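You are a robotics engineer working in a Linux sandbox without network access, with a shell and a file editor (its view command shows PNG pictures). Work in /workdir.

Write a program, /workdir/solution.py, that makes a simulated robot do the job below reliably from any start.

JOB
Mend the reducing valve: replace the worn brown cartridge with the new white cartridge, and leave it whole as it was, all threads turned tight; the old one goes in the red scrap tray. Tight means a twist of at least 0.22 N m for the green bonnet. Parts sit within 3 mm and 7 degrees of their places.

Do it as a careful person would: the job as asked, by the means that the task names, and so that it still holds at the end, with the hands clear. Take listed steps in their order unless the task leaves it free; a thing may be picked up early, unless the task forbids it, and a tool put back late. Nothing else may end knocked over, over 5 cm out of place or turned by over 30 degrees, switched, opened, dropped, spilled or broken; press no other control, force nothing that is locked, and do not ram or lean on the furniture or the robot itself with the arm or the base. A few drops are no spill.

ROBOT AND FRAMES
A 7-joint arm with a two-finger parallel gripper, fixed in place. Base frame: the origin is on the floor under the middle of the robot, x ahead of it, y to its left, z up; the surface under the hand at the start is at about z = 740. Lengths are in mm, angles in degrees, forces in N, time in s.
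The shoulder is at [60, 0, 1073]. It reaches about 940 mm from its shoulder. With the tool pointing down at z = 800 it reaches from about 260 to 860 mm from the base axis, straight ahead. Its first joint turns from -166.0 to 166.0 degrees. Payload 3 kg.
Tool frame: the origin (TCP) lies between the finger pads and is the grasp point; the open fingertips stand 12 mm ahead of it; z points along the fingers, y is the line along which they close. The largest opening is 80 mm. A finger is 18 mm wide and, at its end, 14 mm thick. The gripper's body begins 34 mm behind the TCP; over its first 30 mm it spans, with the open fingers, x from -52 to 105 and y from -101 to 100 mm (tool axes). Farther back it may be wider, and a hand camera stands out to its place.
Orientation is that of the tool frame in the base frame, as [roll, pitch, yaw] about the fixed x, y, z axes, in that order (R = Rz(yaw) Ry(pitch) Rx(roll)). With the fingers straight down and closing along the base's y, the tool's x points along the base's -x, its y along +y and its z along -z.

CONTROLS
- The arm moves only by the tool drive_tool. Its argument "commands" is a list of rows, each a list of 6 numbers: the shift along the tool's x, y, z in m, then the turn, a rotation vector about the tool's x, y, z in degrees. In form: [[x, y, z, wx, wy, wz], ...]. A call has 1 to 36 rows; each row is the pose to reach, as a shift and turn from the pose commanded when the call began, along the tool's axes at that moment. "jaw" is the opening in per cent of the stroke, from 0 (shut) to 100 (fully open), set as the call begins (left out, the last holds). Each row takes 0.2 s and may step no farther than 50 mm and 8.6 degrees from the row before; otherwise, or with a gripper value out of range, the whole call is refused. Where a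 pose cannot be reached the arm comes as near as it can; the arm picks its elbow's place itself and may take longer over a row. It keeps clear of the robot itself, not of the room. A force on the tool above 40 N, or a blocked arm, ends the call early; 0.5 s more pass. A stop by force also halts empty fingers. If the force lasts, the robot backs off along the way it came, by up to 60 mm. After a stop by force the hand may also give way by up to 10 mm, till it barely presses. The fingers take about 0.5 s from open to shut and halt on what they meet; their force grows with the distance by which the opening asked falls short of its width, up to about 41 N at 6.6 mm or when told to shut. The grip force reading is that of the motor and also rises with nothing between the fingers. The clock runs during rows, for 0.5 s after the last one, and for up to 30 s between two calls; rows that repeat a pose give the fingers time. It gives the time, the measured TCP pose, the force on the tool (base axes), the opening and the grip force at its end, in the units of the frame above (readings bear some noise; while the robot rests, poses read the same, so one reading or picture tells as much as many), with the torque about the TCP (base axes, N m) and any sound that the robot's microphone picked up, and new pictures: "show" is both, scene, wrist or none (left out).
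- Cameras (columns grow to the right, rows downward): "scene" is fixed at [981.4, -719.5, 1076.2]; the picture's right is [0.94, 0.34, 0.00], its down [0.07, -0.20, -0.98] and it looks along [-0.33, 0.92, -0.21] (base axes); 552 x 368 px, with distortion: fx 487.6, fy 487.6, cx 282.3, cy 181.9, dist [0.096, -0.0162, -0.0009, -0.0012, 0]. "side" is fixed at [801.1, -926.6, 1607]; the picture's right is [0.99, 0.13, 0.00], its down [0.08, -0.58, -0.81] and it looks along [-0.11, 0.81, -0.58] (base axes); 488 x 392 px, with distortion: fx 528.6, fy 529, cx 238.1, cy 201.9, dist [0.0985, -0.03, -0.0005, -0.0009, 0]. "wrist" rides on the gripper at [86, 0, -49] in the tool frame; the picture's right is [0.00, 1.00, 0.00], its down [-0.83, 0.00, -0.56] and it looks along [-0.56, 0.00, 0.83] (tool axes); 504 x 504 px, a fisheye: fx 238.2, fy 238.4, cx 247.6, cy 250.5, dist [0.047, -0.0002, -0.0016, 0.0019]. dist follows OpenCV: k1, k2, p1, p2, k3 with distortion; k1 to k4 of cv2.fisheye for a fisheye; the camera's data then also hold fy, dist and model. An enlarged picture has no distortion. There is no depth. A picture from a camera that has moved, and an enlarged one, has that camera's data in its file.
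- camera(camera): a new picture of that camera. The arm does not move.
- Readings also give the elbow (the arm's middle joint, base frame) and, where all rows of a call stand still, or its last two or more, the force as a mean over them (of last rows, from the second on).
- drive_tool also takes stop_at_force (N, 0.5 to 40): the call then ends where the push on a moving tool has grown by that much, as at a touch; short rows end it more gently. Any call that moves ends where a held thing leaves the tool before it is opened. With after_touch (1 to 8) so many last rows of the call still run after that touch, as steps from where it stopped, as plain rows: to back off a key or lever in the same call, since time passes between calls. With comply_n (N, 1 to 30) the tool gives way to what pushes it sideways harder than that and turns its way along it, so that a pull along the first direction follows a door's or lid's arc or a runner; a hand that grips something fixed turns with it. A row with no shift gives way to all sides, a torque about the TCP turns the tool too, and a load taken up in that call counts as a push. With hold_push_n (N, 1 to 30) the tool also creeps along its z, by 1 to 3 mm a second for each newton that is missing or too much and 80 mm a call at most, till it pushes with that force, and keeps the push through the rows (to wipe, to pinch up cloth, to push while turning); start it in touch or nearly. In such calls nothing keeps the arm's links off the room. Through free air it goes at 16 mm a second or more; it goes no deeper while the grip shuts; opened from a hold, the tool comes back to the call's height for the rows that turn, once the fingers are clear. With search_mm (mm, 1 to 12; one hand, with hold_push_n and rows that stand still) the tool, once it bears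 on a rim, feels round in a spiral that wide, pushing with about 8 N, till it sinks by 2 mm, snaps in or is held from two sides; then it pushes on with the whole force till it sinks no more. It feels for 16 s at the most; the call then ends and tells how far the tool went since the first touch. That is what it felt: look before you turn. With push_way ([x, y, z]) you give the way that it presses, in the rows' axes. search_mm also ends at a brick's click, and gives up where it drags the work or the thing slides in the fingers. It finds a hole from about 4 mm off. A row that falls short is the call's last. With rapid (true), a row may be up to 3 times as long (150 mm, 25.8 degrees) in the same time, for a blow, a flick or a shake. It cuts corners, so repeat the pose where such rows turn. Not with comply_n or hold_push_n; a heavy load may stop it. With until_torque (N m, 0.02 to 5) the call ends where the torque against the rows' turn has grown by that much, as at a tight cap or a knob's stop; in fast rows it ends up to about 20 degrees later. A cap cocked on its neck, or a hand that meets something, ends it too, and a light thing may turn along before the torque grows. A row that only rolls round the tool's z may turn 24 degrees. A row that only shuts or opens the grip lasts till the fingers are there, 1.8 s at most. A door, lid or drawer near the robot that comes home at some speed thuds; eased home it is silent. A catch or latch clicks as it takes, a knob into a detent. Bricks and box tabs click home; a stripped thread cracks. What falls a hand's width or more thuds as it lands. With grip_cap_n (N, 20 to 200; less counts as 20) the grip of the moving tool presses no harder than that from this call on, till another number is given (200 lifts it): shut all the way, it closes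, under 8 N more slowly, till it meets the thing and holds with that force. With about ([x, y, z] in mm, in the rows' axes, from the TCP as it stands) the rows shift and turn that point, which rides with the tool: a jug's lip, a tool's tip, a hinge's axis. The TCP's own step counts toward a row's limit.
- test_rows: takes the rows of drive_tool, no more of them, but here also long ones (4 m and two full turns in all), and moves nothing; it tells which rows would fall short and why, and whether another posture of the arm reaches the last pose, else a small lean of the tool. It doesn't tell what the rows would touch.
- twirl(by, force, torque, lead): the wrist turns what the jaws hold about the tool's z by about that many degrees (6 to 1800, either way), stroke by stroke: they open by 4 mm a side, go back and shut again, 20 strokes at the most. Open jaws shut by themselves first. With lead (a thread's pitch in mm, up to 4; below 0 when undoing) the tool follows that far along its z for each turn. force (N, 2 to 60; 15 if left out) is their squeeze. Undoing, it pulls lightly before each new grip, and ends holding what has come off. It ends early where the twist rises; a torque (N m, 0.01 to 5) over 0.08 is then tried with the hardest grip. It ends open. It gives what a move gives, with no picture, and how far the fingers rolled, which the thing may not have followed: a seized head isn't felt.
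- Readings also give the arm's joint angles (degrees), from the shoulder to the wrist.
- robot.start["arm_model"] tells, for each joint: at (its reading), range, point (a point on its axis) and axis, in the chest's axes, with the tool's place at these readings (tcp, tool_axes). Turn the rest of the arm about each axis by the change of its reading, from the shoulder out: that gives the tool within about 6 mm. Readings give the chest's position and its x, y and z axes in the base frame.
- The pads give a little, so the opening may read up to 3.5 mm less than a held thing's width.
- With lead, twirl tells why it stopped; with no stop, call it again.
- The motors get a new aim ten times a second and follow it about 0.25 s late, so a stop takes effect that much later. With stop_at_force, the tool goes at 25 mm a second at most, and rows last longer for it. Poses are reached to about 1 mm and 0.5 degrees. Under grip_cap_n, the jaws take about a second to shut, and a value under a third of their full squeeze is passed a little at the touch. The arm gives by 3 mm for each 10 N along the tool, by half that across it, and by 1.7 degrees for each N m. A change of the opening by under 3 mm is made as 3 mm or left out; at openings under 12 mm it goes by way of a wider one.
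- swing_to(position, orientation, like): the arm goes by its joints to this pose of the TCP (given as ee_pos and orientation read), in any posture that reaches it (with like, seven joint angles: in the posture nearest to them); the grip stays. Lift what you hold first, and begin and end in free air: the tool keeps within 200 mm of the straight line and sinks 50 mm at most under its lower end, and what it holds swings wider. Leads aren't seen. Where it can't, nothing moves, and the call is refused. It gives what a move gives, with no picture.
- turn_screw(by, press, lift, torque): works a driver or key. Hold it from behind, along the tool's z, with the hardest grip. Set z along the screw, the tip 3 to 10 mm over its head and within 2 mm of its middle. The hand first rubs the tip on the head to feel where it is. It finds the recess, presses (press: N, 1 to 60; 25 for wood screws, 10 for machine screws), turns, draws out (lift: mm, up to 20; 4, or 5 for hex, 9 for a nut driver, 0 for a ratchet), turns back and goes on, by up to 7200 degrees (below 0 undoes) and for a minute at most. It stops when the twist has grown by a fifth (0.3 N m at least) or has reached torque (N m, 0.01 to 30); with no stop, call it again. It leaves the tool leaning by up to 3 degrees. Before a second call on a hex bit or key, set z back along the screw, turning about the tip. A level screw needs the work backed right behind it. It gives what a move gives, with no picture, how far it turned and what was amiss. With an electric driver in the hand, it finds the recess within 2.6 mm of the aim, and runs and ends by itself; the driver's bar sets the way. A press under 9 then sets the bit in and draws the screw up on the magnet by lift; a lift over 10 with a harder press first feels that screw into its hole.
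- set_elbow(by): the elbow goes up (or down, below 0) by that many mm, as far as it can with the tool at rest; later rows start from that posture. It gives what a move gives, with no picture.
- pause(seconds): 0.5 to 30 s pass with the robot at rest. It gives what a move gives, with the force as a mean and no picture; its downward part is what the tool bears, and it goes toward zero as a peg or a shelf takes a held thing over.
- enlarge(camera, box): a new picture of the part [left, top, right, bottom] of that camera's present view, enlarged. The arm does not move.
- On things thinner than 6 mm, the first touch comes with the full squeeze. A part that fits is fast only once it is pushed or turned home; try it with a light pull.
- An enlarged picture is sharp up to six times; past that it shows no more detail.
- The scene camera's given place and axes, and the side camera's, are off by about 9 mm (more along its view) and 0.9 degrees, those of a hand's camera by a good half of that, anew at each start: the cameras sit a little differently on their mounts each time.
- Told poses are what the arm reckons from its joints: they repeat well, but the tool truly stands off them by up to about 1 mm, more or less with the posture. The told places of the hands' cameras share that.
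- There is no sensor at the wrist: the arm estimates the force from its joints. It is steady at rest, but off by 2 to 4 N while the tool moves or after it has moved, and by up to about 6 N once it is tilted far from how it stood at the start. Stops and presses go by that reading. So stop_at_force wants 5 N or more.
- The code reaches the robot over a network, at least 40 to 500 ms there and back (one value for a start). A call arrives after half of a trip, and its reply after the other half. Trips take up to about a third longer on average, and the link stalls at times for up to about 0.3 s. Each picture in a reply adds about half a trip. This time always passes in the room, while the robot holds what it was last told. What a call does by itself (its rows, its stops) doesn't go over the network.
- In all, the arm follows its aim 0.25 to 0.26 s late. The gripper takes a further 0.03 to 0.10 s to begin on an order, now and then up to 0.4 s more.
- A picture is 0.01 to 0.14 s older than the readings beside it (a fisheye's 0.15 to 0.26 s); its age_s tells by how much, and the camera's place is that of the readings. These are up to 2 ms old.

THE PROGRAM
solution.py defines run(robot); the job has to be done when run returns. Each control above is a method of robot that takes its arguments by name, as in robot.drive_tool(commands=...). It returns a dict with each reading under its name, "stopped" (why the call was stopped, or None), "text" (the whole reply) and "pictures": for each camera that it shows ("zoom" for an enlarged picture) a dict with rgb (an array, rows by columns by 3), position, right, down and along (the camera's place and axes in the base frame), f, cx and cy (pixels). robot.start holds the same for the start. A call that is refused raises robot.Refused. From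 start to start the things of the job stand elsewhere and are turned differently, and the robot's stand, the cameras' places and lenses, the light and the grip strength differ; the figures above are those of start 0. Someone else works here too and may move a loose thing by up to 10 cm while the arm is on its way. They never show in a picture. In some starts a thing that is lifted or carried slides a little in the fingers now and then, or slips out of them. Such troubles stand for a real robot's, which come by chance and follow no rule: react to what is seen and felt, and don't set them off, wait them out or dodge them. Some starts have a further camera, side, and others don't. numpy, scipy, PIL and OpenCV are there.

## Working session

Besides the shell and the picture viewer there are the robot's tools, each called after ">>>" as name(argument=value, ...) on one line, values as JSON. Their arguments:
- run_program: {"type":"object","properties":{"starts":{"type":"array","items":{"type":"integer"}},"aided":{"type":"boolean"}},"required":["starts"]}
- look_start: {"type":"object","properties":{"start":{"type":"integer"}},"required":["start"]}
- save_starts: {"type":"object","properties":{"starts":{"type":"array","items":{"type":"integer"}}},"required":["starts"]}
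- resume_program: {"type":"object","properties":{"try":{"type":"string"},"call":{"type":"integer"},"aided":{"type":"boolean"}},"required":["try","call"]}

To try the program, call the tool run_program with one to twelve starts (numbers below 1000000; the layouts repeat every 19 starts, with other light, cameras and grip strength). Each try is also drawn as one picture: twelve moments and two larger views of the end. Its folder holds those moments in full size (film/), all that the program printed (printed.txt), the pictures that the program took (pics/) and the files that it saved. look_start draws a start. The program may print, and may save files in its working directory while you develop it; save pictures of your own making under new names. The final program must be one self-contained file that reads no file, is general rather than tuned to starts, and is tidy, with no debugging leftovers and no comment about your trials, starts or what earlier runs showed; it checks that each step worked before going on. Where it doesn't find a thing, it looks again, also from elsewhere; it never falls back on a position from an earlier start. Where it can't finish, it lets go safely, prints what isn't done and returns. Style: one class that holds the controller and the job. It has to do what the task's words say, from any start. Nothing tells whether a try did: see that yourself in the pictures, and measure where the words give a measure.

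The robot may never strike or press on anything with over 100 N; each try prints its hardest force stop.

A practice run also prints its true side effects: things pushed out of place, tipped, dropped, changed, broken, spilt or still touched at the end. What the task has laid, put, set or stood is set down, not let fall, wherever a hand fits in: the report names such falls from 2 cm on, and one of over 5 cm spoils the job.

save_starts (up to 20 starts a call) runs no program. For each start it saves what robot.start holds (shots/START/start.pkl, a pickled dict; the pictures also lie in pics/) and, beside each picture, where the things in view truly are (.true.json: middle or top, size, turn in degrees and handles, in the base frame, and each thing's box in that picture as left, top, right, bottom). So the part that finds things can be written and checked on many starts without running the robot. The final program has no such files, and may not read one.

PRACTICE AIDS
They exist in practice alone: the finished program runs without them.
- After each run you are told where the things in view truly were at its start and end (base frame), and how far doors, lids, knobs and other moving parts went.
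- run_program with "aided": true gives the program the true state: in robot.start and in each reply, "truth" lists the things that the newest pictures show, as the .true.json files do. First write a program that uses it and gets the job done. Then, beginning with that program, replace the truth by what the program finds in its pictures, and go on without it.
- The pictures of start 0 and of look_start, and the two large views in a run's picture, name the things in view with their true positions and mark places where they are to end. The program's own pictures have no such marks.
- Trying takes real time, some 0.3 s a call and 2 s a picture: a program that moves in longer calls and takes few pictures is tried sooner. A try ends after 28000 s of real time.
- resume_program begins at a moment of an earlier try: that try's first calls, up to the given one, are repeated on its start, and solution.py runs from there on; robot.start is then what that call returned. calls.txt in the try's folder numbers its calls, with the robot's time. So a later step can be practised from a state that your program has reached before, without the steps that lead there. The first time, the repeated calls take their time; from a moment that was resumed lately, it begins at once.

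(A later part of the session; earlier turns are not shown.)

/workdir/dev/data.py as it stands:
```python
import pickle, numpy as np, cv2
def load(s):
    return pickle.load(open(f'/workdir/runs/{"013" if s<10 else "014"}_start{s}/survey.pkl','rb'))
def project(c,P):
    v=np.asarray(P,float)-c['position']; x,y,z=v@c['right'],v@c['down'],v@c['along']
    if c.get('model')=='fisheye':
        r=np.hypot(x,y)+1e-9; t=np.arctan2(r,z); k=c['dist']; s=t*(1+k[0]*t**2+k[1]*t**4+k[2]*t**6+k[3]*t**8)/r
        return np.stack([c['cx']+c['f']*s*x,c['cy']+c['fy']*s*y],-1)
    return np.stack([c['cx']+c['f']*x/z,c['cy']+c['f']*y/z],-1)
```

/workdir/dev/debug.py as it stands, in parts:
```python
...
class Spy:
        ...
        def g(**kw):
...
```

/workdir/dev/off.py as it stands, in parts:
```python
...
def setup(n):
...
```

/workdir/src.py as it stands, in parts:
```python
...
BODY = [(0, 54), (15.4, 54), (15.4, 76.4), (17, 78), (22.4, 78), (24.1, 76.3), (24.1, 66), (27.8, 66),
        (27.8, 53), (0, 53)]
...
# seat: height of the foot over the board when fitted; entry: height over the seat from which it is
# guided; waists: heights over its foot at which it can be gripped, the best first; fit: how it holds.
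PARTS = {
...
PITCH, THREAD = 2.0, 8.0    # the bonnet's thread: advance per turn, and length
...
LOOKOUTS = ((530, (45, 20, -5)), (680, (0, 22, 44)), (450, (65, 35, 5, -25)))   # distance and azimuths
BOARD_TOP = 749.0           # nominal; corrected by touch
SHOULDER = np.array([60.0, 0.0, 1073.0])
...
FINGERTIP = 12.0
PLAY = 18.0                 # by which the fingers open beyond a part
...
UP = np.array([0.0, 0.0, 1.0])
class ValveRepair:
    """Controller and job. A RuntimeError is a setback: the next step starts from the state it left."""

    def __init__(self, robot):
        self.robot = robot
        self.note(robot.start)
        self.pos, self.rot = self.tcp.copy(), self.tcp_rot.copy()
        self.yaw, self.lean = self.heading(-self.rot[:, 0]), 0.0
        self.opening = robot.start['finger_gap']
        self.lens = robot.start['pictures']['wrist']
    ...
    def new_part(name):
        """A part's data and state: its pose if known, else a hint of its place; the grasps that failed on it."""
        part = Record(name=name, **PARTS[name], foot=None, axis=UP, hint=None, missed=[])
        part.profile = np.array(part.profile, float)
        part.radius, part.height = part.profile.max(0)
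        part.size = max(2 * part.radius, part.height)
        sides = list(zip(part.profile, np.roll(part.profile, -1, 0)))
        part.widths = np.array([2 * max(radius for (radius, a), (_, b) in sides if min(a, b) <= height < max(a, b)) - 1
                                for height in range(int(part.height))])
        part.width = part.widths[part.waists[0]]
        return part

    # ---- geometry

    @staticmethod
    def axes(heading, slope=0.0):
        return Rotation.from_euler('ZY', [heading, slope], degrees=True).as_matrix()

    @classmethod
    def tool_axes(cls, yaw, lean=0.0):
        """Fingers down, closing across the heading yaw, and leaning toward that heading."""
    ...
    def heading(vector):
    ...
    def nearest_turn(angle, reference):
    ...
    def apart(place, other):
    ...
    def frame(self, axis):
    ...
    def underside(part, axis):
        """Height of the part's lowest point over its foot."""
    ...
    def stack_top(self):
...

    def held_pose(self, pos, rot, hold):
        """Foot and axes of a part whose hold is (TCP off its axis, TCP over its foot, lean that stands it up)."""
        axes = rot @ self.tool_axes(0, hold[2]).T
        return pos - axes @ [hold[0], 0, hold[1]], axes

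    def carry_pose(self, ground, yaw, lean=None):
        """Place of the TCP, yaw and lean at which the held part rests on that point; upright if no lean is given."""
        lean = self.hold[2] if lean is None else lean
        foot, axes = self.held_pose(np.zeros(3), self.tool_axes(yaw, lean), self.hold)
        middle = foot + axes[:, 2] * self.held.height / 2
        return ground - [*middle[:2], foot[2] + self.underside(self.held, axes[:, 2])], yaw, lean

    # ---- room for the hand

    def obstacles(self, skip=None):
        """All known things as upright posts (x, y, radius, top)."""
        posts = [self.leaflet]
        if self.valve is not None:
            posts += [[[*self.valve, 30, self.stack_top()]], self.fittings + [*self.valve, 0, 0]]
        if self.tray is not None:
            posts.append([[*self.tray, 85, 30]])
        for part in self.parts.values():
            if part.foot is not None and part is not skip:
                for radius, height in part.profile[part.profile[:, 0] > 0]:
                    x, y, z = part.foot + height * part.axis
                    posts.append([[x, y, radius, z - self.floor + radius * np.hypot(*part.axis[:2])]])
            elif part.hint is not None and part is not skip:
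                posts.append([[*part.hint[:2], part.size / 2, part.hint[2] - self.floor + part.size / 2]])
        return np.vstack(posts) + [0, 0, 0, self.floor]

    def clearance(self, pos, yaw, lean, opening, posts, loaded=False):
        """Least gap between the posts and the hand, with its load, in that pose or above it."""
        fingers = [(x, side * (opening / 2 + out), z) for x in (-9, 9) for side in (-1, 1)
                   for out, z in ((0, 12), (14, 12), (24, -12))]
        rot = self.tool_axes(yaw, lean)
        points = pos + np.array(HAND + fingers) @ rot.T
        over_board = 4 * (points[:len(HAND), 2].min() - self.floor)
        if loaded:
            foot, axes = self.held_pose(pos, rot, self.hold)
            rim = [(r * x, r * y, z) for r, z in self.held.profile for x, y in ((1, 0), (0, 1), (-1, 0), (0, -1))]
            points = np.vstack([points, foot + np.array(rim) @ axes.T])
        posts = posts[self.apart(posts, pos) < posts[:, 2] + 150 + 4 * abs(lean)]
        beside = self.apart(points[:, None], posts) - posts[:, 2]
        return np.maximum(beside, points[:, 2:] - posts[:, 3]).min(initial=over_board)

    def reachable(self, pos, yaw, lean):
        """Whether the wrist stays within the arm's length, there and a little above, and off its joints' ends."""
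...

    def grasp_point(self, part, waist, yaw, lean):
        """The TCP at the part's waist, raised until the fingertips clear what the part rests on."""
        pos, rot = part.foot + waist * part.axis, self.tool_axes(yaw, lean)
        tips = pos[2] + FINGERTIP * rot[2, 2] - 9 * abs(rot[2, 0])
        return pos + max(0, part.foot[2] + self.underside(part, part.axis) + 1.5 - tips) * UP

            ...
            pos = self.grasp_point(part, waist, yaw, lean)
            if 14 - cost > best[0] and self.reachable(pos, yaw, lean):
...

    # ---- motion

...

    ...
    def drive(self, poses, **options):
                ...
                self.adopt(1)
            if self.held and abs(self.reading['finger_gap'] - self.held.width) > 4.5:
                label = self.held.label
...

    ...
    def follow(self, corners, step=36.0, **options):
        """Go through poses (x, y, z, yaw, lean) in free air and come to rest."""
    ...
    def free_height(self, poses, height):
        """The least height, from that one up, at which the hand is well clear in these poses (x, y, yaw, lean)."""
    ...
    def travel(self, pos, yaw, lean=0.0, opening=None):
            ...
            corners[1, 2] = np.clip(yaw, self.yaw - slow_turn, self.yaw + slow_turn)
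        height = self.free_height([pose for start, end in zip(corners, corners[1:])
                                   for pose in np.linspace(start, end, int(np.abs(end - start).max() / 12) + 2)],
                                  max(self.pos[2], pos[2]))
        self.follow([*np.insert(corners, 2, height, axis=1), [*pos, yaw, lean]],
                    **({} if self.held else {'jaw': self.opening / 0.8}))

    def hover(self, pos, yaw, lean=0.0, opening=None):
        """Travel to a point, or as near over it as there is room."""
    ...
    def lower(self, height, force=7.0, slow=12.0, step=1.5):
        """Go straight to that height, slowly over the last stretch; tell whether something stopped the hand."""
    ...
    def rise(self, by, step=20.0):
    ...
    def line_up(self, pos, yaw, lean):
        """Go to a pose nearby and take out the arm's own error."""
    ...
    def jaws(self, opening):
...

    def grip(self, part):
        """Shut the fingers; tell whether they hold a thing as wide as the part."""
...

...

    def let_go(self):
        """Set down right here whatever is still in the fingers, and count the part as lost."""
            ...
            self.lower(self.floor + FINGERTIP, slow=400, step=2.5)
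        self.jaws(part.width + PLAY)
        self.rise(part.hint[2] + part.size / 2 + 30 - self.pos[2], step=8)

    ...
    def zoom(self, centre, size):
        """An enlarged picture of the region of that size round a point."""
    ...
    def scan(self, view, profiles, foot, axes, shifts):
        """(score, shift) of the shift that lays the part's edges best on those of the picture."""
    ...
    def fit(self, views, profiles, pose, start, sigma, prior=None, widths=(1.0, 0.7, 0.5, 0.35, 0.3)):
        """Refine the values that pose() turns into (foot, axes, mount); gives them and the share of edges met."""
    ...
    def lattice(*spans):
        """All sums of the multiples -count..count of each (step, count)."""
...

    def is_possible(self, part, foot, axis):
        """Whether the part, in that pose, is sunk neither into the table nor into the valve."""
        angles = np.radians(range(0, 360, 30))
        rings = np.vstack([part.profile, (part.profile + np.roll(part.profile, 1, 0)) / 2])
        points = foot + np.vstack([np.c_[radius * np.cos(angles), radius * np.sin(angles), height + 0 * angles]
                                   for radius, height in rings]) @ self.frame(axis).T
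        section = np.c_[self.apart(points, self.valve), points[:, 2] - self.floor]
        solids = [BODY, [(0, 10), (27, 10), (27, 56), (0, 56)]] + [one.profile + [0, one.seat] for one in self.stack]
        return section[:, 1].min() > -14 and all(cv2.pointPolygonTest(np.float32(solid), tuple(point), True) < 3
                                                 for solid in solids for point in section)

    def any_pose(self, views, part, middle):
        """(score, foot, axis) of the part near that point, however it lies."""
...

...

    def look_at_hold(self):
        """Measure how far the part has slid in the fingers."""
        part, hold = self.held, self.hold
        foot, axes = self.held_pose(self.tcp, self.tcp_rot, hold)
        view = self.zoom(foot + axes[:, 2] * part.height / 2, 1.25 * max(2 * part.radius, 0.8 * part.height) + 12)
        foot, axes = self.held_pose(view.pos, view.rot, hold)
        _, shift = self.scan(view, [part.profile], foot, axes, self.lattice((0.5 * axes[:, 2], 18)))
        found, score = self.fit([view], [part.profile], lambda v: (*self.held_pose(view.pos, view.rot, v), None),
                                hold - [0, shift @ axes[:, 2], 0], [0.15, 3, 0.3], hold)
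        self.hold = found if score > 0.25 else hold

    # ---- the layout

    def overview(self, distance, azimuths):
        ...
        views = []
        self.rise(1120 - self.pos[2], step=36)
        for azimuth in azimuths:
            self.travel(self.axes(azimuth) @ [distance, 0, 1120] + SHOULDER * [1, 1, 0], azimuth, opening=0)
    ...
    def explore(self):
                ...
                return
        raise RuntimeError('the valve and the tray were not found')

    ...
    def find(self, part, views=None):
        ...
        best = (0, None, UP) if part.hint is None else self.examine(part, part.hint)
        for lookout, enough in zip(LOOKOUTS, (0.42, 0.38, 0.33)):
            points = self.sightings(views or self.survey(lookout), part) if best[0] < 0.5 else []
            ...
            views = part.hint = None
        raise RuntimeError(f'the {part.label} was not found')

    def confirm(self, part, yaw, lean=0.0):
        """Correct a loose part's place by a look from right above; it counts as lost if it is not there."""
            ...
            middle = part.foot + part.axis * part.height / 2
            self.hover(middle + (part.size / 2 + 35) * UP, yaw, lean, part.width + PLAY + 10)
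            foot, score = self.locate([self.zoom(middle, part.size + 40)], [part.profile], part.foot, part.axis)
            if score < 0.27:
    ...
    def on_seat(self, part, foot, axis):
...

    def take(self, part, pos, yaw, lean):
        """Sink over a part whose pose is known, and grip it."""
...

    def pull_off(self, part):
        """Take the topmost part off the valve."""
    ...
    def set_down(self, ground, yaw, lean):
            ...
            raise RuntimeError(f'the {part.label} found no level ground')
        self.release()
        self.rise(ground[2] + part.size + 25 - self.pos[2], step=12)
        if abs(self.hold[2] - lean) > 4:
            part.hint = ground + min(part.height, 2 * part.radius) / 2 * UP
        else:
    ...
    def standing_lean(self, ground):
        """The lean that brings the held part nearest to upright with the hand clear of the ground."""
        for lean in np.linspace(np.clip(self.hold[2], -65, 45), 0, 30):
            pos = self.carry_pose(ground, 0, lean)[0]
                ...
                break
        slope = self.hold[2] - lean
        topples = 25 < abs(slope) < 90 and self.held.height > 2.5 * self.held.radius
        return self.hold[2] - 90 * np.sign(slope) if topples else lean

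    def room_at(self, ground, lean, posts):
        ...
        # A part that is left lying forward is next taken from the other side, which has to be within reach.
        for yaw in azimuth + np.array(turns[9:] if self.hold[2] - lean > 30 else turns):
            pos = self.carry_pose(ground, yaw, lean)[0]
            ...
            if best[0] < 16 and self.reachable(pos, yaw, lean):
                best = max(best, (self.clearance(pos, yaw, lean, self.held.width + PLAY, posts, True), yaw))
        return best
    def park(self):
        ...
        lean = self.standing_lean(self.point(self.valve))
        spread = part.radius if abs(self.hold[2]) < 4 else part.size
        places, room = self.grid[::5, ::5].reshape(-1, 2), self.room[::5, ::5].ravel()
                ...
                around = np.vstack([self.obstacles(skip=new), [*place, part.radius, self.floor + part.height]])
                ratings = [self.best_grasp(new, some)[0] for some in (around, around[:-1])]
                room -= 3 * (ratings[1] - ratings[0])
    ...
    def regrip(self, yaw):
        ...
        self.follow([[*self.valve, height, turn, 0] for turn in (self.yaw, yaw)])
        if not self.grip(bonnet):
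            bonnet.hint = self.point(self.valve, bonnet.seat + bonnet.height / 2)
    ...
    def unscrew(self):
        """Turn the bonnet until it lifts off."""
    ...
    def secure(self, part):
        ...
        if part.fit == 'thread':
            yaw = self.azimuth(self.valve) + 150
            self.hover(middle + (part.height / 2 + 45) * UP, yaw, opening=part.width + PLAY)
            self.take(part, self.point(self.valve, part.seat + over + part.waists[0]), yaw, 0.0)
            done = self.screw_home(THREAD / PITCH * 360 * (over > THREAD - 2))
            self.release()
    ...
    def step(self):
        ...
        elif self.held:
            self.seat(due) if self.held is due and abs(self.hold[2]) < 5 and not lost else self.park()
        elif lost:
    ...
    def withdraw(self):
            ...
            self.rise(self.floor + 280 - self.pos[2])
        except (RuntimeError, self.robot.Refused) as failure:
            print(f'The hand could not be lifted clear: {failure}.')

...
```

View /workdir/pics/m.png

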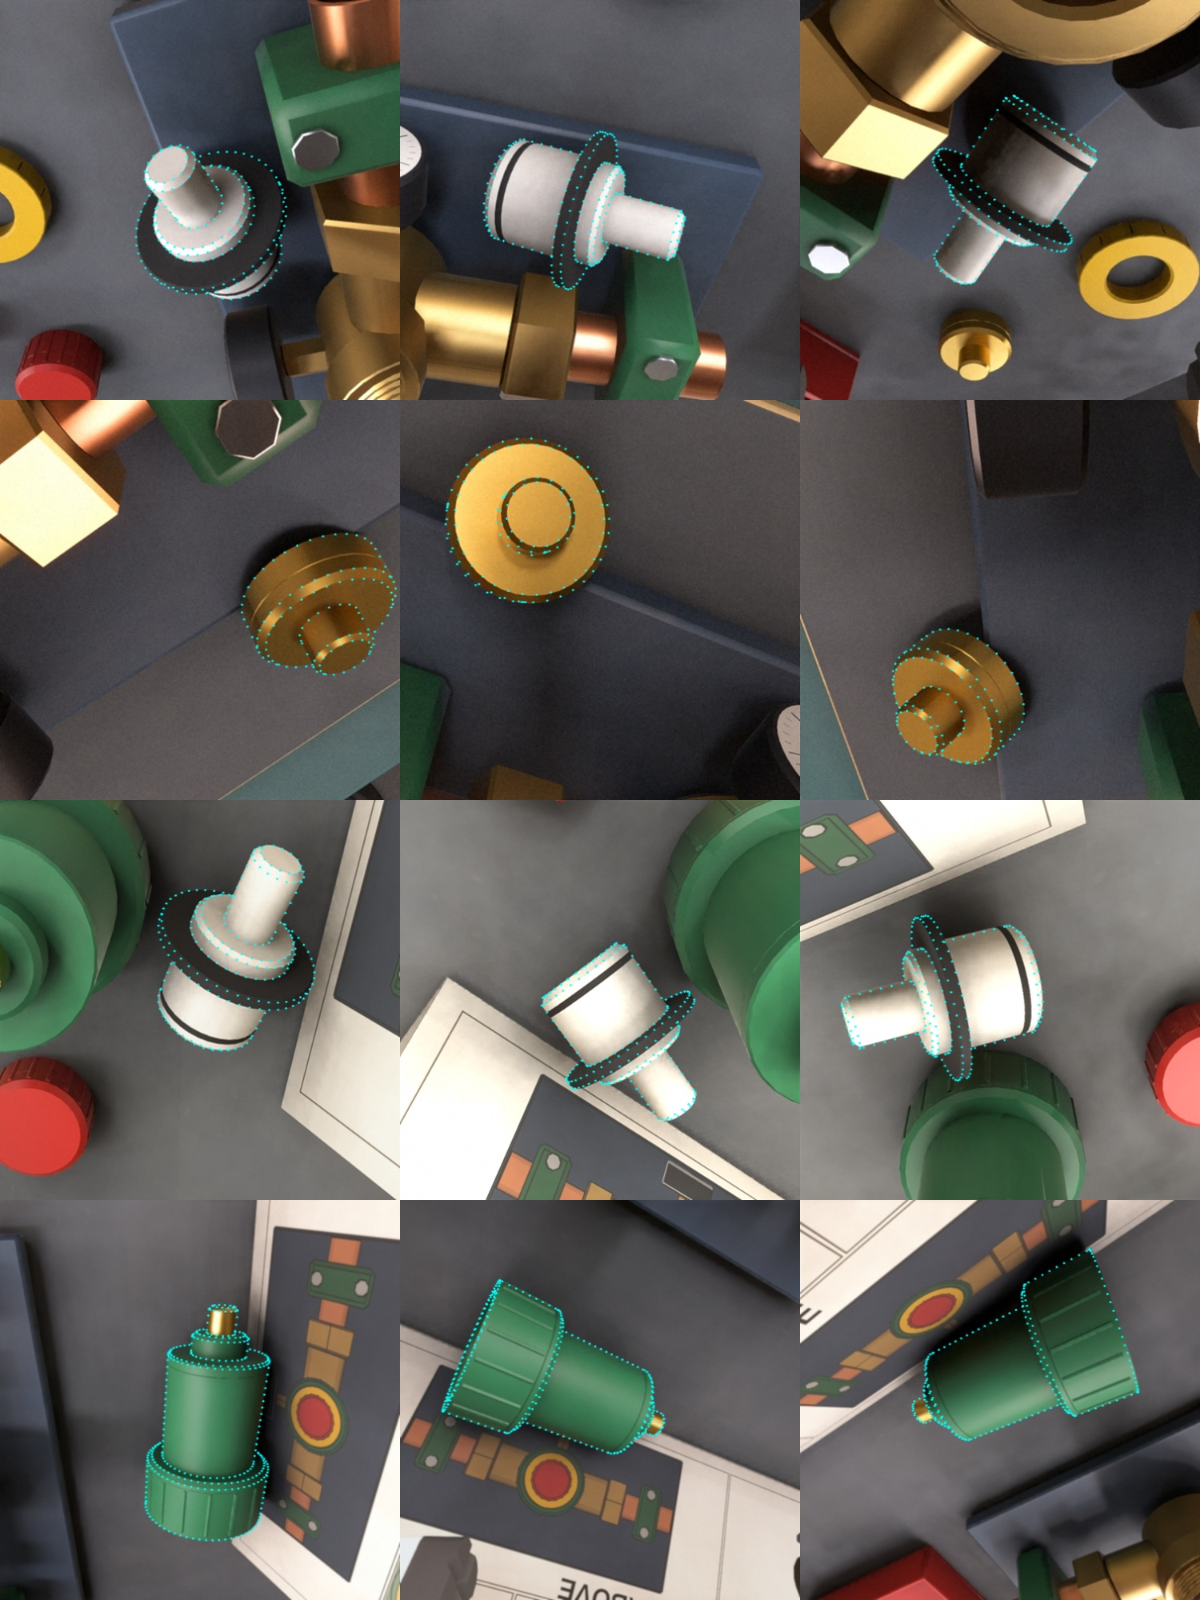

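```bash
cd /workdir; cp src.py dev/src_v2b.py; python3 - <<'EOF'
import re
s=open('src.py').read()
def rep(a,b,n=1):
    global s
    assert s.count(a)==n,(a,s.count(a))
    s=s.replace(a,b)
def between(a,b,new):
    global s
    i=s.index(a); j=s.index(b,i); s=s[:i]+new+s[j:]
s=re.sub(r"waists=\((\d+),[ \d]*\)",r"waist=\1",s)
rep("waists: heights over its foot at which it can be gripped, the best first; fit","waist: height over its foot at which it is best gripped; fit")
between("        sides = list(zip(part.profile","    # ---- geometry",'''        sides = list(zip(part.profile, np.roll(part.profile, -1, 0)))
        radii = [max(radius for (radius, a), (_, b) in sides if min(a, b) <= height < max(a, b))
                 for height in range(int(part.height))]
        part.width = 2 * radii[part.waist] - 1
        part.skin = np.array([[(radius * np.cos(a), radius * np.sin(a), height + 0.5)
                               for a in np.radians(range(0, 360, 6))] for height, radius in enumerate(radii)])
        return part

''')
between("    def held_pose(","    # ---- room for the hand",'''    def skin(self, part, foot, axis, spacing=1):
        """Points on the outside of the part in that pose."""
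        return foot + part.skin[::spacing, ::spacing].reshape(-1, 3) @ self.frame(axis).T

    def held_pose(self, pos, rot):
        """Foot and axis of the held part with the tool in that pose."""
        return pos + rot @ self.hold.foot, rot @ self.hold.axis

    def carry_pose(self, ground, yaw, lean=None):
        """Place of the TCP, yaw and lean at which the held part rests on that point; upright if no lean is given."""
        lean = self.hold.lean if lean is None else lean
        foot, axis = self.held_pose(np.zeros(3), self.tool_axes(yaw, lean))
        middle = foot + axis * self.held.height / 2
        return ground - [*middle[:2], foot[2] + self.underside(self.held, axis)], yaw, lean

''')
between("    def obstacles(","    def clearance(",'''    def obstacles(self, skip=None):
        """All known things as upright posts (x, y, radius, top)."""
        posts = [self.leaflet]
        if self.valve is not None:
            rings = np.vstack([BODY] + [part.profile + [0, part.seat] for part in self.stack])
            posts += [np.c_[np.tile(self.valve, (len(rings), 1)), rings], self.fittings + [*self.valve, 0, 0]]
        if self.tray is not None and (skip is None or self.apart(skip.foot, self.tray) > 65):
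            posts.append([[*self.tray, 85, 30]])
        for part in self.parts.values():
            if part.foot is not None and part is not skip:
                for radius, height in part.profile[part.profile[:, 0] > 0]:
                    x, y, z = part.foot + height * part.axis
                    posts.append([[x, y, radius, z - self.floor + radius * np.hypot(*part.axis[:2])]])
            elif part.hint is not None and part is not skip:
                posts.append([[*part.hint[:2], part.size / 2, part.hint[2] - self.floor + part.size / 2]])
        return np.vstack(posts) + [0, 0, 0, self.floor]

''')
rep('''            foot, axes = self.held_pose(pos, rot, self.hold)
            rim = [(r * x, r * y, z) for r, z in self.held.profile for x, y in ((1, 0), (0, 1), (-1, 0), (0, -1))]
            points = np.vstack([points, foot + np.array(rim) @ axes.T])
''','''            points = np.vstack([points, self.skin(self.held, *self.held_pose(pos, rot), 5)])
''')
between("    def grasp_point(","    # ---- motion",'''    def approaches(self, part):
        """(cost, waist, yaw, lean) of the ways to come at a part; cheap ones leave it easy to stand up."""
        azimuth, slope = self.azimuth(part.foot), self.slope(part.axis)
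        in_line = self.heading(part.axis) + np.arange(-360, 271, 90) if slope > 2 else []
        waists = {part.waist, *range(5, int(part.height), 7 if slope > 30 else 100)}
        for yaw in [*(azimuth + np.arange(-90, 181, 15)), *in_line]:
            along, across, up = part.axis @ self.axes(yaw)
            forward = self.heading([up, along])
            for lean in {*LEANS, round(np.clip(-forward, min(LEANS), max(LEANS)))}:
                tilt = self.nearest_turn(lean + forward, 0)
                cost = (10 * abs(across) + 3 * (abs(tilt) > 4) + max(0, -50 - tilt, tilt - 28) / 10
                        if abs(across) < 0.1 else 20 + 20 * abs(across) * np.hypot(along, up))
                cost += abs(lean) / 60 + abs(yaw - azimuth - 45) / 100
                cost += sum(6 for missed in part.missed if np.hypot(*(missed - [yaw, lean])) < 25)
                yield from ((cost + min(4, abs(waist - part.waist) / 3), waist, yaw, lean) for waist in waists)

    def pinch(self, skin, pos, yaw, lean):
        """How fingers that come down to that pose meet the skin: (TCP centred on it, width, least opening, depth)."""
        rot = self.tool_axes(yaw, lean)
        x, y, z = ((skin - pos) @ rot).T
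        met = (np.abs(x) < 9.5) & (z < FINGERTIP + 0.5)
        if not met.any() or z[met].min() > FINGERTIP - 4.5 or z[np.abs(x) < 24].min() < -32:
            return None
        low, high = y[met].min(), y[met].max()
        passed = np.any([(np.abs(x - way[0]) < 10.5) & (z - way[2] < FINGERTIP + 1.5)
                         for way in np.outer(np.arange(0, 60, 10), rot[2])], axis=0)
        depths = [FINGERTIP - z[met & (np.abs(x) < 7) & (np.abs(y - side) < 0.5)].min(initial=FINGERTIP)
                  for side in (low, high)]
        middle = (low + high) / 2
        return pos + middle * rot[:, 1], high - low - 1, 2 * np.abs(y[passed] - middle).max() + 7, np.mean(depths)

    def best_grasp(self, part, posts):
        """The grasp with the most room and the best hold; its offset is that of the TCP from the part's foot."""
        skin, best = self.skin(part, part.foot, part.axis), Record(rating=-np.inf)
        rest = part.foot[2] + self.underside(part, part.axis)
        posts = posts[posts[:, 3] > rest + 3]
        for cost, waist, yaw, lean in sorted(self.approaches(part)):
            pos, rot = part.foot + waist * part.axis, self.tool_axes(yaw, lean)
            pos[2] = max(pos[2], rest + 1.5 - FINGERTIP * rot[2, 2] + 9 * abs(rot[2, 0]))
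            for lift in range(0, 40, 3) if 12 - cost > best.rating and self.reachable(pos, yaw, lean) else ():
                pinch = self.pinch(skin, pos + lift * UP, yaw, lean)
                if pinch and pinch[2] < 80 and 12 - cost - lift / 3 > best.rating:
                    place, width, opening, depth = pinch
                    room = min(self.clearance(place, yaw, lean, opening, posts), 12)
                    square = abs(part.axis @ rot[:, 1]) < 0.1
                    proper = square and abs(width - part.width) < 2.5
                    rating = room - cost - lift / 3 - 3 * max(0, 7 - depth) - 2 * (not proper) - (room < 2) * 30
                    if rating > best.rating:
                        best = Record(rating=rating, room=room, offset=place - part.foot, yaw=yaw, lean=lean,
                                      width=width, square=square, proper=proper and waist == part.waist and lift < 4,
                                      opening=min(80, opening + 2 * np.clip(room - 5, 0, 6)))
        return best

''')
rep("BOARD_TOP = 749.0 ","LEANS = (0, 15, -20, 28, -35, -50)\nBOARD_TOP = 749.0 ")
rep('''            if self.held and abs(self.reading['finger_gap'] - self.held.width) > 4.5:''','''            if self.held and not max(1, self.opening - 4.5) < self.reading['finger_gap'] < self.opening + 4.5:''')
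rep('''        height = self.free_height([pose for start, end in zip(corners, corners[1:])
                                   for pose in np.linspace(start, end, int(np.abs(end - start).max() / 12) + 2)],
                                  max(self.pos[2], pos[2]))
        self.follow([*np.insert(corners, 2, height, axis=1), [*pos, yaw, lean]],
                    **({} if self.held else {'jaw': self.opening / 0.8}))
''','''        way = [pose for start, end in zip(corners, corners[1:])
               for pose in np.linspace(start, end, int(np.abs(end - start).max() / 12) + 2)]
        height = self.free_height(way, max(min(self.pos[2], self.floor + 250), min(self.pos[2], pos[2])))
        corners = np.insert(corners, 2, [max(height, self.pos[2])] + 3 * [height], axis=1)
        self.follow([*corners, [*pos, yaw, lean]], **({} if self.held else {'jaw': self.opening / 0.8}))
''')
between("    def grip(","    def let_go(",'''    def grip(self, part, width):
        """Shut the fingers; tell whether they hold a thing of that width, or anything if it is not known."""
        self.jaws(0)
        self.opening = self.reading['finger_gap']
        self.held = part if (abs(self.opening - width) < 3 if width else self.opening > 1.3) else None
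        return self.held is not None

    def release(self):
        self.jaws(min(self.opening + PLAY, 80))

''')
rep('''        self.jaws(part.width + PLAY)
        self.rise(part.hint[2]''','''        self.release()
        self.rise(part.hint[2]''')
between("    def is_possible(","    def any_pose(",'''    def is_possible(self, part, foot, axis):
        """Whether the part, in that pose, is sunk neither into the table nor into the valve."""
        points = self.skin(part, foot, axis, 4)
        section = np.c_[self.apart(points, self.valve), points[:, 2] - self.floor]
        solids = [BODY, [(0, 10), (27, 10), (27, 56), (0, 56)]] + [one.profile + [0, one.seat] for one in self.stack]
        return section[:, 1].min() > -14 and all(cv2.pointPolygonTest(np.float32(solid), tuple(point), True) < 3
                                                 for solid in solids for point in section)

''')
between("    def look_at_hold(","    # ---- the layout",'''    def look_at_hold(self):
        """Measure how far the part has slid along its axis in the fingers."""
        part, (foot, axis) = self.held, self.held_pose(self.tcp, self.tcp_rot)
        view = self.zoom(foot + axis * part.height / 2, 1.25 * max(2 * part.radius, 0.8 * part.height) + 12)
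        (foot, axis), axes = self.held_pose(view.pos, view.rot), self.frame(axis)
        _, shift = self.scan(view, [part.profile], foot, axes, self.lattice((0.5 * axis, 18)))
        (slide,), score = self.fit([view], [part.profile], lambda values: (foot + values[0] * axis, axes, None),
                                   [shift @ axis], [3], np.zeros(1))
        if score > 0.25:
            self.hold.foot = self.hold.foot + slide * self.hold.axis

''')
rep("        self.rise(1120 - self.pos[2], step=36)\n","        self.rise((1120 if self.valve is None else self.floor + 220) - self.pos[2], step=36)\n")
rep("zip(LOOKOUTS, (0.42, 0.38, 0.33))","zip(LOOKOUTS, (0.45, 0.41, 0.37))")
rep("raise RuntimeError(f'the {part.label} was not found')","raise LookupError(f'the {part.label} was not found')")
rep("raise RuntimeError('the valve and the tray were not found')","raise LookupError('the valve and the tray were not found')")
rep("        except (RuntimeError, self.robot.Refused) as failure:\n            left =","        except (RuntimeError, LookupError, self.robot.Refused) as failure:\n            left =")
rep('"""Controller and job. A RuntimeError is a setback: the next step starts from the state it left."""','''"""Controller and job. After a RuntimeError the next step starts from the state it left; a LookupError ends all."""''')
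rep("part.width + PLAY + 10)\n","min(part.width + PLAY + 10, 80))\n")
between("    def take(","    def pull_off(",'''    def take(self, part, grasp):
        """Sink over a part whose pose is known, feeling for what may be in the way, and grip it."""
        foot, axis, pos, yaw, lean = part.foot, part.axis, part.foot + grasp.offset, grasp.yaw, grasp.lean
        self.hover(pos, yaw, lean, grasp.opening)
        self.line_up(self.pos, yaw, lean)
        above, part.foot, part.hint = self.pos[2], None, foot + axis * part.height / 2
        blocked = self.lower(pos[2], slow=4 if grasp.rating > 4 and not lean else 200) and self.pos[2] > pos[2] + 3
        if blocked or not self.grip(part, grasp.width if grasp.square else None):
            self.jaws(grasp.opening)
            self.rise(above - self.pos[2], step=8)
            raise RuntimeError(f'the fingers missed the {part.label}')
        rot, part.hint, part.missed = self.tool_axes(yaw, lean), None, []
        tilt = self.nearest_turn(lean + grasp.square * self.heading((axis @ self.axes(yaw))[::-2]), 0)
        # Square jaws centre the part and turn its axis into their plane.
        keep = [1, not grasp.square, 1]
        self.hold = Record(foot=(foot - self.tcp) @ rot * keep, axis=axis @ rot * keep, lean=tilt,
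                           proper=grasp.proper and abs(tilt) < 5)

    def pick(self, part):
        """Take a loose part up, from wherever it lies."""
        grasp = self.best_grasp(part, self.obstacles(skip=part))
        if grasp.rating == -np.inf:
            raise LookupError(f'the {part.label} lies out of reach')
        part.missed.append(np.array([grasp.yaw, grasp.lean]))
        on_valve = self.apart(part.foot, self.valve) < 25 and part.foot[2] > self.floor + 50
        if not on_valve:
            self.confirm(part, grasp.yaw, grasp.lean)
        screwed = (part.fit == 'thread' and self.on_seat(part, part.foot, part.axis)
                   and part.foot[2] < self.floor + part.seat + THREAD - 1.5)
        self.take(part, grasp)
        if screwed:
            self.unscrew()
        self.rise(22, step=2 if on_valve else 8)
        if on_valve:
            self.rise(self.carry_pose(self.point(self.valve, self.stack_top() + 16), self.yaw, self.lean)[0][2]
                      - self.pos[2], step=8)

''')
rep("        if abs(self.hold[2] - lean) > 4:\n","        if self.slope(self.tool_axes(yaw, lean) @ self.hold.axis) > 4:\n")
rep("np.clip(self.hold[2], -65, 45)","np.clip(self.hold.lean, -65, 45)")
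rep("        slope = self.hold[2] - lean\n","        slope = self.hold.lean - lean\n")
rep("return self.hold[2] - 90 * np.sign(slope)","return self.hold.lean - 90 * np.sign(slope)")
rep("if self.hold[2] - lean > 30","if self.hold.lean - lean > 30")
rep("self.clearance(pos, yaw, lean, self.held.width + PLAY, posts, True)","self.clearance(pos, yaw, lean, self.opening + PLAY, posts, True)")
rep("spread = part.radius if abs(self.hold[2]) < 4 else part.size","spread = part.radius if self.hold.proper else part.size")
rep("ratings = [self.best_grasp(new, some)[0] for some in (around, around[:-1])]","ratings = [self.best_grasp(new, some).rating for some in (around, around[:-1])]")
rep("        if not self.grip(bonnet):","        if not self.grip(bonnet, bonnet.width):")
rep('''            yaw = self.azimuth(self.valve) + 150
            self.hover(middle + (part.height / 2 + 45) * UP, yaw, opening=part.width + PLAY)
            self.take(part, self.point(self.valve, part.seat + over + part.waists[0]), yaw, 0.0)
''','''            part.foot, part.axis = self.point(self.valve, part.seat + over), UP
            self.take(part, self.best_grasp(part, self.obstacles(skip=part)))
''')
rep("self.held is due and abs(self.hold[2]) < 5 and not lost","self.held is due and self.hold.proper and not lost")
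open('src.py','w').write(s)
EOF
grep -n "hold\[" src.py; python3 -m py_compile src.py
cat > dev/t2.py <<'EOF'
from off import *
import glob
def show(j,p,tag):
    t0=time.time(); g=j.best_grasp(p,j.obstacles(skip=p))
    if g.rating==-np.inf: print(tag,'none'); return
    loc=g.offset@j.frame(p.axis)
    print(tag,'rating %.1f room %.1f yaw %.0f lean %.0f w %.1f open %.0f sq %d pr %d'%(g.rating,g.room,g.yaw,g.lean,g.width,g.opening,g.square,g.proper),'h %.0f'%loc[2],'z %.0f'%(p.foot[2]+g.offset[2]-j.floor),'t %.2f'%(time.time()-t0))
j,T,vs,_=setup(3)
for nm,slope in (('new',71),('new',123),('new',0),('spring',90),('spring',0),('cup',135),('cup',0),('knob',180),('knob',90),('knob',0),('bonnet',98),('bonnet',0),('slip',0),('scale',0),('slip',90),('slip',20)):
    p=j.parts[nm]
    for h in (0,100)[:1+(slope>0)]:
        p.axis=j.axes(h,slope)[:,2]; p.foot=j.point([700,0])-p.axis*[1,1,0]*p.height/2-UP*j.underside(p,p.axis)
        show(j,p,f'{nm} {slope} {h}')
    p.foot=None
for nm in ['knob','scale','bonnet','cup','spring','slip','worn']:
    p=j.stack.pop(); p.foot=j.point(j.valve,p.seat); p.axis=UP; show(j,p,'valve '+nm); p.foot=None
for n,f in ((0,'027_start19/e202_new'),(8,'027_start27/e184_cup'),(4,'027_start23/e205_new'),(7,'027_start26/e169_bonnet')):
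    j,T,vs,_=setup(n); d=pickle.load(open(f'/workdir/runs/{f}.pkl','rb')); j.stack=[j.parts[k] for k in d['stack']]
    TN=dict(worn='worn brown cartridge',new='white cartridge',slip='blue slip ring',spring='steel spring',cup='brass spring cup',bonnet='green bonnet',scale='yellow scale ring',knob='red setting knob')
    for k,q in j.parts.items():
        if q not in j.stack: q.foot=j.point(d['T'][TN[k]]['centre'])
    p=j.parts[d['part']]; _,p.foot,p.axis=d['result']; show(j,p,f)
EOF
cd dev; python3 t2.py
```

```text
new 71 0 rating 7.2 room 12.0 yaw 180 lean 28 w 13.0 open 48 sq 1 pr 1 h 48 z 29 t 0.02
new 71 100 rating 5.8 room 12.0 yaw 100 lean -20 w 13.0 open 33 sq 1 pr 1 h 48 z 29 t 0.11
new 123 0 rating 2.7 room 12.0 yaw 180 lean 28 w 13.0 open 58 sq 1 pr 1 h 43 z 16 t 0.02
new 123 100 rating 0.6 room 12.0 yaw 100 lean -20 w 13.0 open 60 sq 1 pr 1 h 43 z 16 t 0.16
new 0 0 rating 12.0 room 12.0 yaw 45 lean 0 w 13.0 open 33 sq 1 pr 1 h 48 z 48 t 0.01
spring 90 0 rating 6.0 room 12.0 yaw 180 lean 28 w 23.4 open 43 sq 1 pr 1 h 29 z 16 t 0.02
spring 90 100 rating 3.9 room 12.0 yaw 100 lean -20 w 23.4 open 43 sq 1 pr 1 h 29 z 16 t 0.13
spring 0 0 rating 12.0 room 12.0 yaw 45 lean 0 w 23.4 open 43 sq 1 pr 1 h 29 z 29 t 0.01
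cup 135 0 rating 1.5 room 12.0 yaw 180 lean 28 w 31.8 open 52 sq 1 pr 1 h 4 z 16 t 0.01
cup 135 100 rating 0.5 room 12.0 yaw -80 lean 15 w 31.8 open 52 sq 1 pr 1 h 5 z 15 t 0.04
cup 0 0 rating 12.0 room 12.0 yaw 45 lean 0 w 31.8 open 52 sq 1 pr 1 h 14 z 14 t 0.00
knob 180 0 rating -1.7 room 12.0 yaw 45 lean 28 w 33.0 open 53 sq 1 pr 1 h 4 z 16 t 0.01
knob 180 100 rating -1.7 room 12.0 yaw 45 lean 28 w 33.0 open 53 sq 1 pr 1 h 4 z 16 t 0.01
knob 90 0 rating 6.0 room 12.0 yaw 180 lean 28 w 33.0 open 53 sq 1 pr 1 h 12 z 17 t 0.01
knob 90 100 rating 3.9 room 12.0 yaw 100 lean -20 w 33.0 open 53 sq 1 pr 1 h 12 z 17 t 0.06
knob 0 0 rating 12.0 room 12.0 yaw 45 lean 0 w 33.0 open 53 sq 1 pr 1 h 14 z 14 t 0.00
bonnet 98 0 rating 5.2 room 12.0 yaw 180 lean 28 w 43.0 open 63 sq 1 pr 1 h 68 z 23 t 0.03
bonnet 98 100 rating 3.1 room 12.0 yaw 100 lean -20 w 43.0 open 63 sq 1 pr 1 h 68 z 23 t 0.12
bonnet 0 0 rating 12.0 room 12.0 yaw 45 lean 0 w 42.9 open 63 sq 1 pr 1 h 68 z 68 t 0.01
slip 0 0 rating 12.0 room 12.0 yaw 45 lean 0 w 43.7 open 64 sq 1 pr 1 h 14 z 14 t 0.00
scale 0 0 rating 12.0 room 12.0 yaw 45 lean 0 w 45.9 open 66 sq 1 pr 1 h 14 z 14 t 0.00
slip 90 0 rating 6.0 room 12.0 yaw 180 lean 28 w 43.8 open 64 sq 1 pr 1 h 5 z 22 t 0.00
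slip 90 100 rating 4.6 room 11.6 yaw -80 lean 15 w 43.8 open 64 sq 1 pr 1 h 5 z 22 t 0.03
slip 20 0 rating 11.2 room 12.0 yaw 0 lean -20 w 43.8 open 64 sq 1 pr 1 h 8 z 16 t 0.00
slip 20 100 rating 11.1 room 12.0 yaw 100 lean -20 w 43.8 open 64 sq 1 pr 1 h 8 z 16 t 0.00
valve knob rating 12.0 room 12.0 yaw 65 lean 0 w 33.0 open 53 sq 1 pr 1 h 14 z 168 t 0.00
valve scale rating 12.0 room 12.0 yaw 65 lean 0 w 46.0 open 66 sq 1 pr 1 h 14 z 158 t 0.00
valve bonnet rating 10.6 room 10.6 yaw 65 lean 0 w 43.0 open 62 sq 1 pr 1 h 68 z 134 t 0.06
valve cup rating 9.6 room 9.6 yaw 65 lean 0 w 31.8 open 49 sq 1 pr 1 h 14 z 130 t 0.02
valve spring rating 11.1 room 11.1 yaw 65 lean 0 w 23.4 open 43 sq 1 pr 1 h 29 z 115 t 0.02
valve slip rating 12.0 room 12.0 yaw 65 lean 0 w 43.8 open 64 sq 1 pr 1 h 14 z 94 t 0.00
valve worn rating 12.0 room 12.0 yaw 65 lean 0 w 13.0 open 33 sq 1 pr 1 h 48 z 102 t 0.01
027_start19/e202_new rating -8.0 room 2.4 yaw -31 lean -20 w 13.0 open 21 sq 1 pr 0 h 50 z 48 t 1.37
027_start27/e184_cup rating -0.2 room 5.8 yaw 41 lean 28 w 32.1 open 42 sq 1 pr 0 h 12 z 22 t 0.16
027_start23/e205_new rating -42.5 room -7.6 yaw 121 lean -35 w 13.0 open 36 sq 1 pr 1 h 48 z 29 t 10.40
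027_start26/e169_bonnet rating -31.3 room 12.0 yaw 36 lean 15 w 52.6 open 80 sq 0 pr 0 h 26 z 61 t 7.63
```

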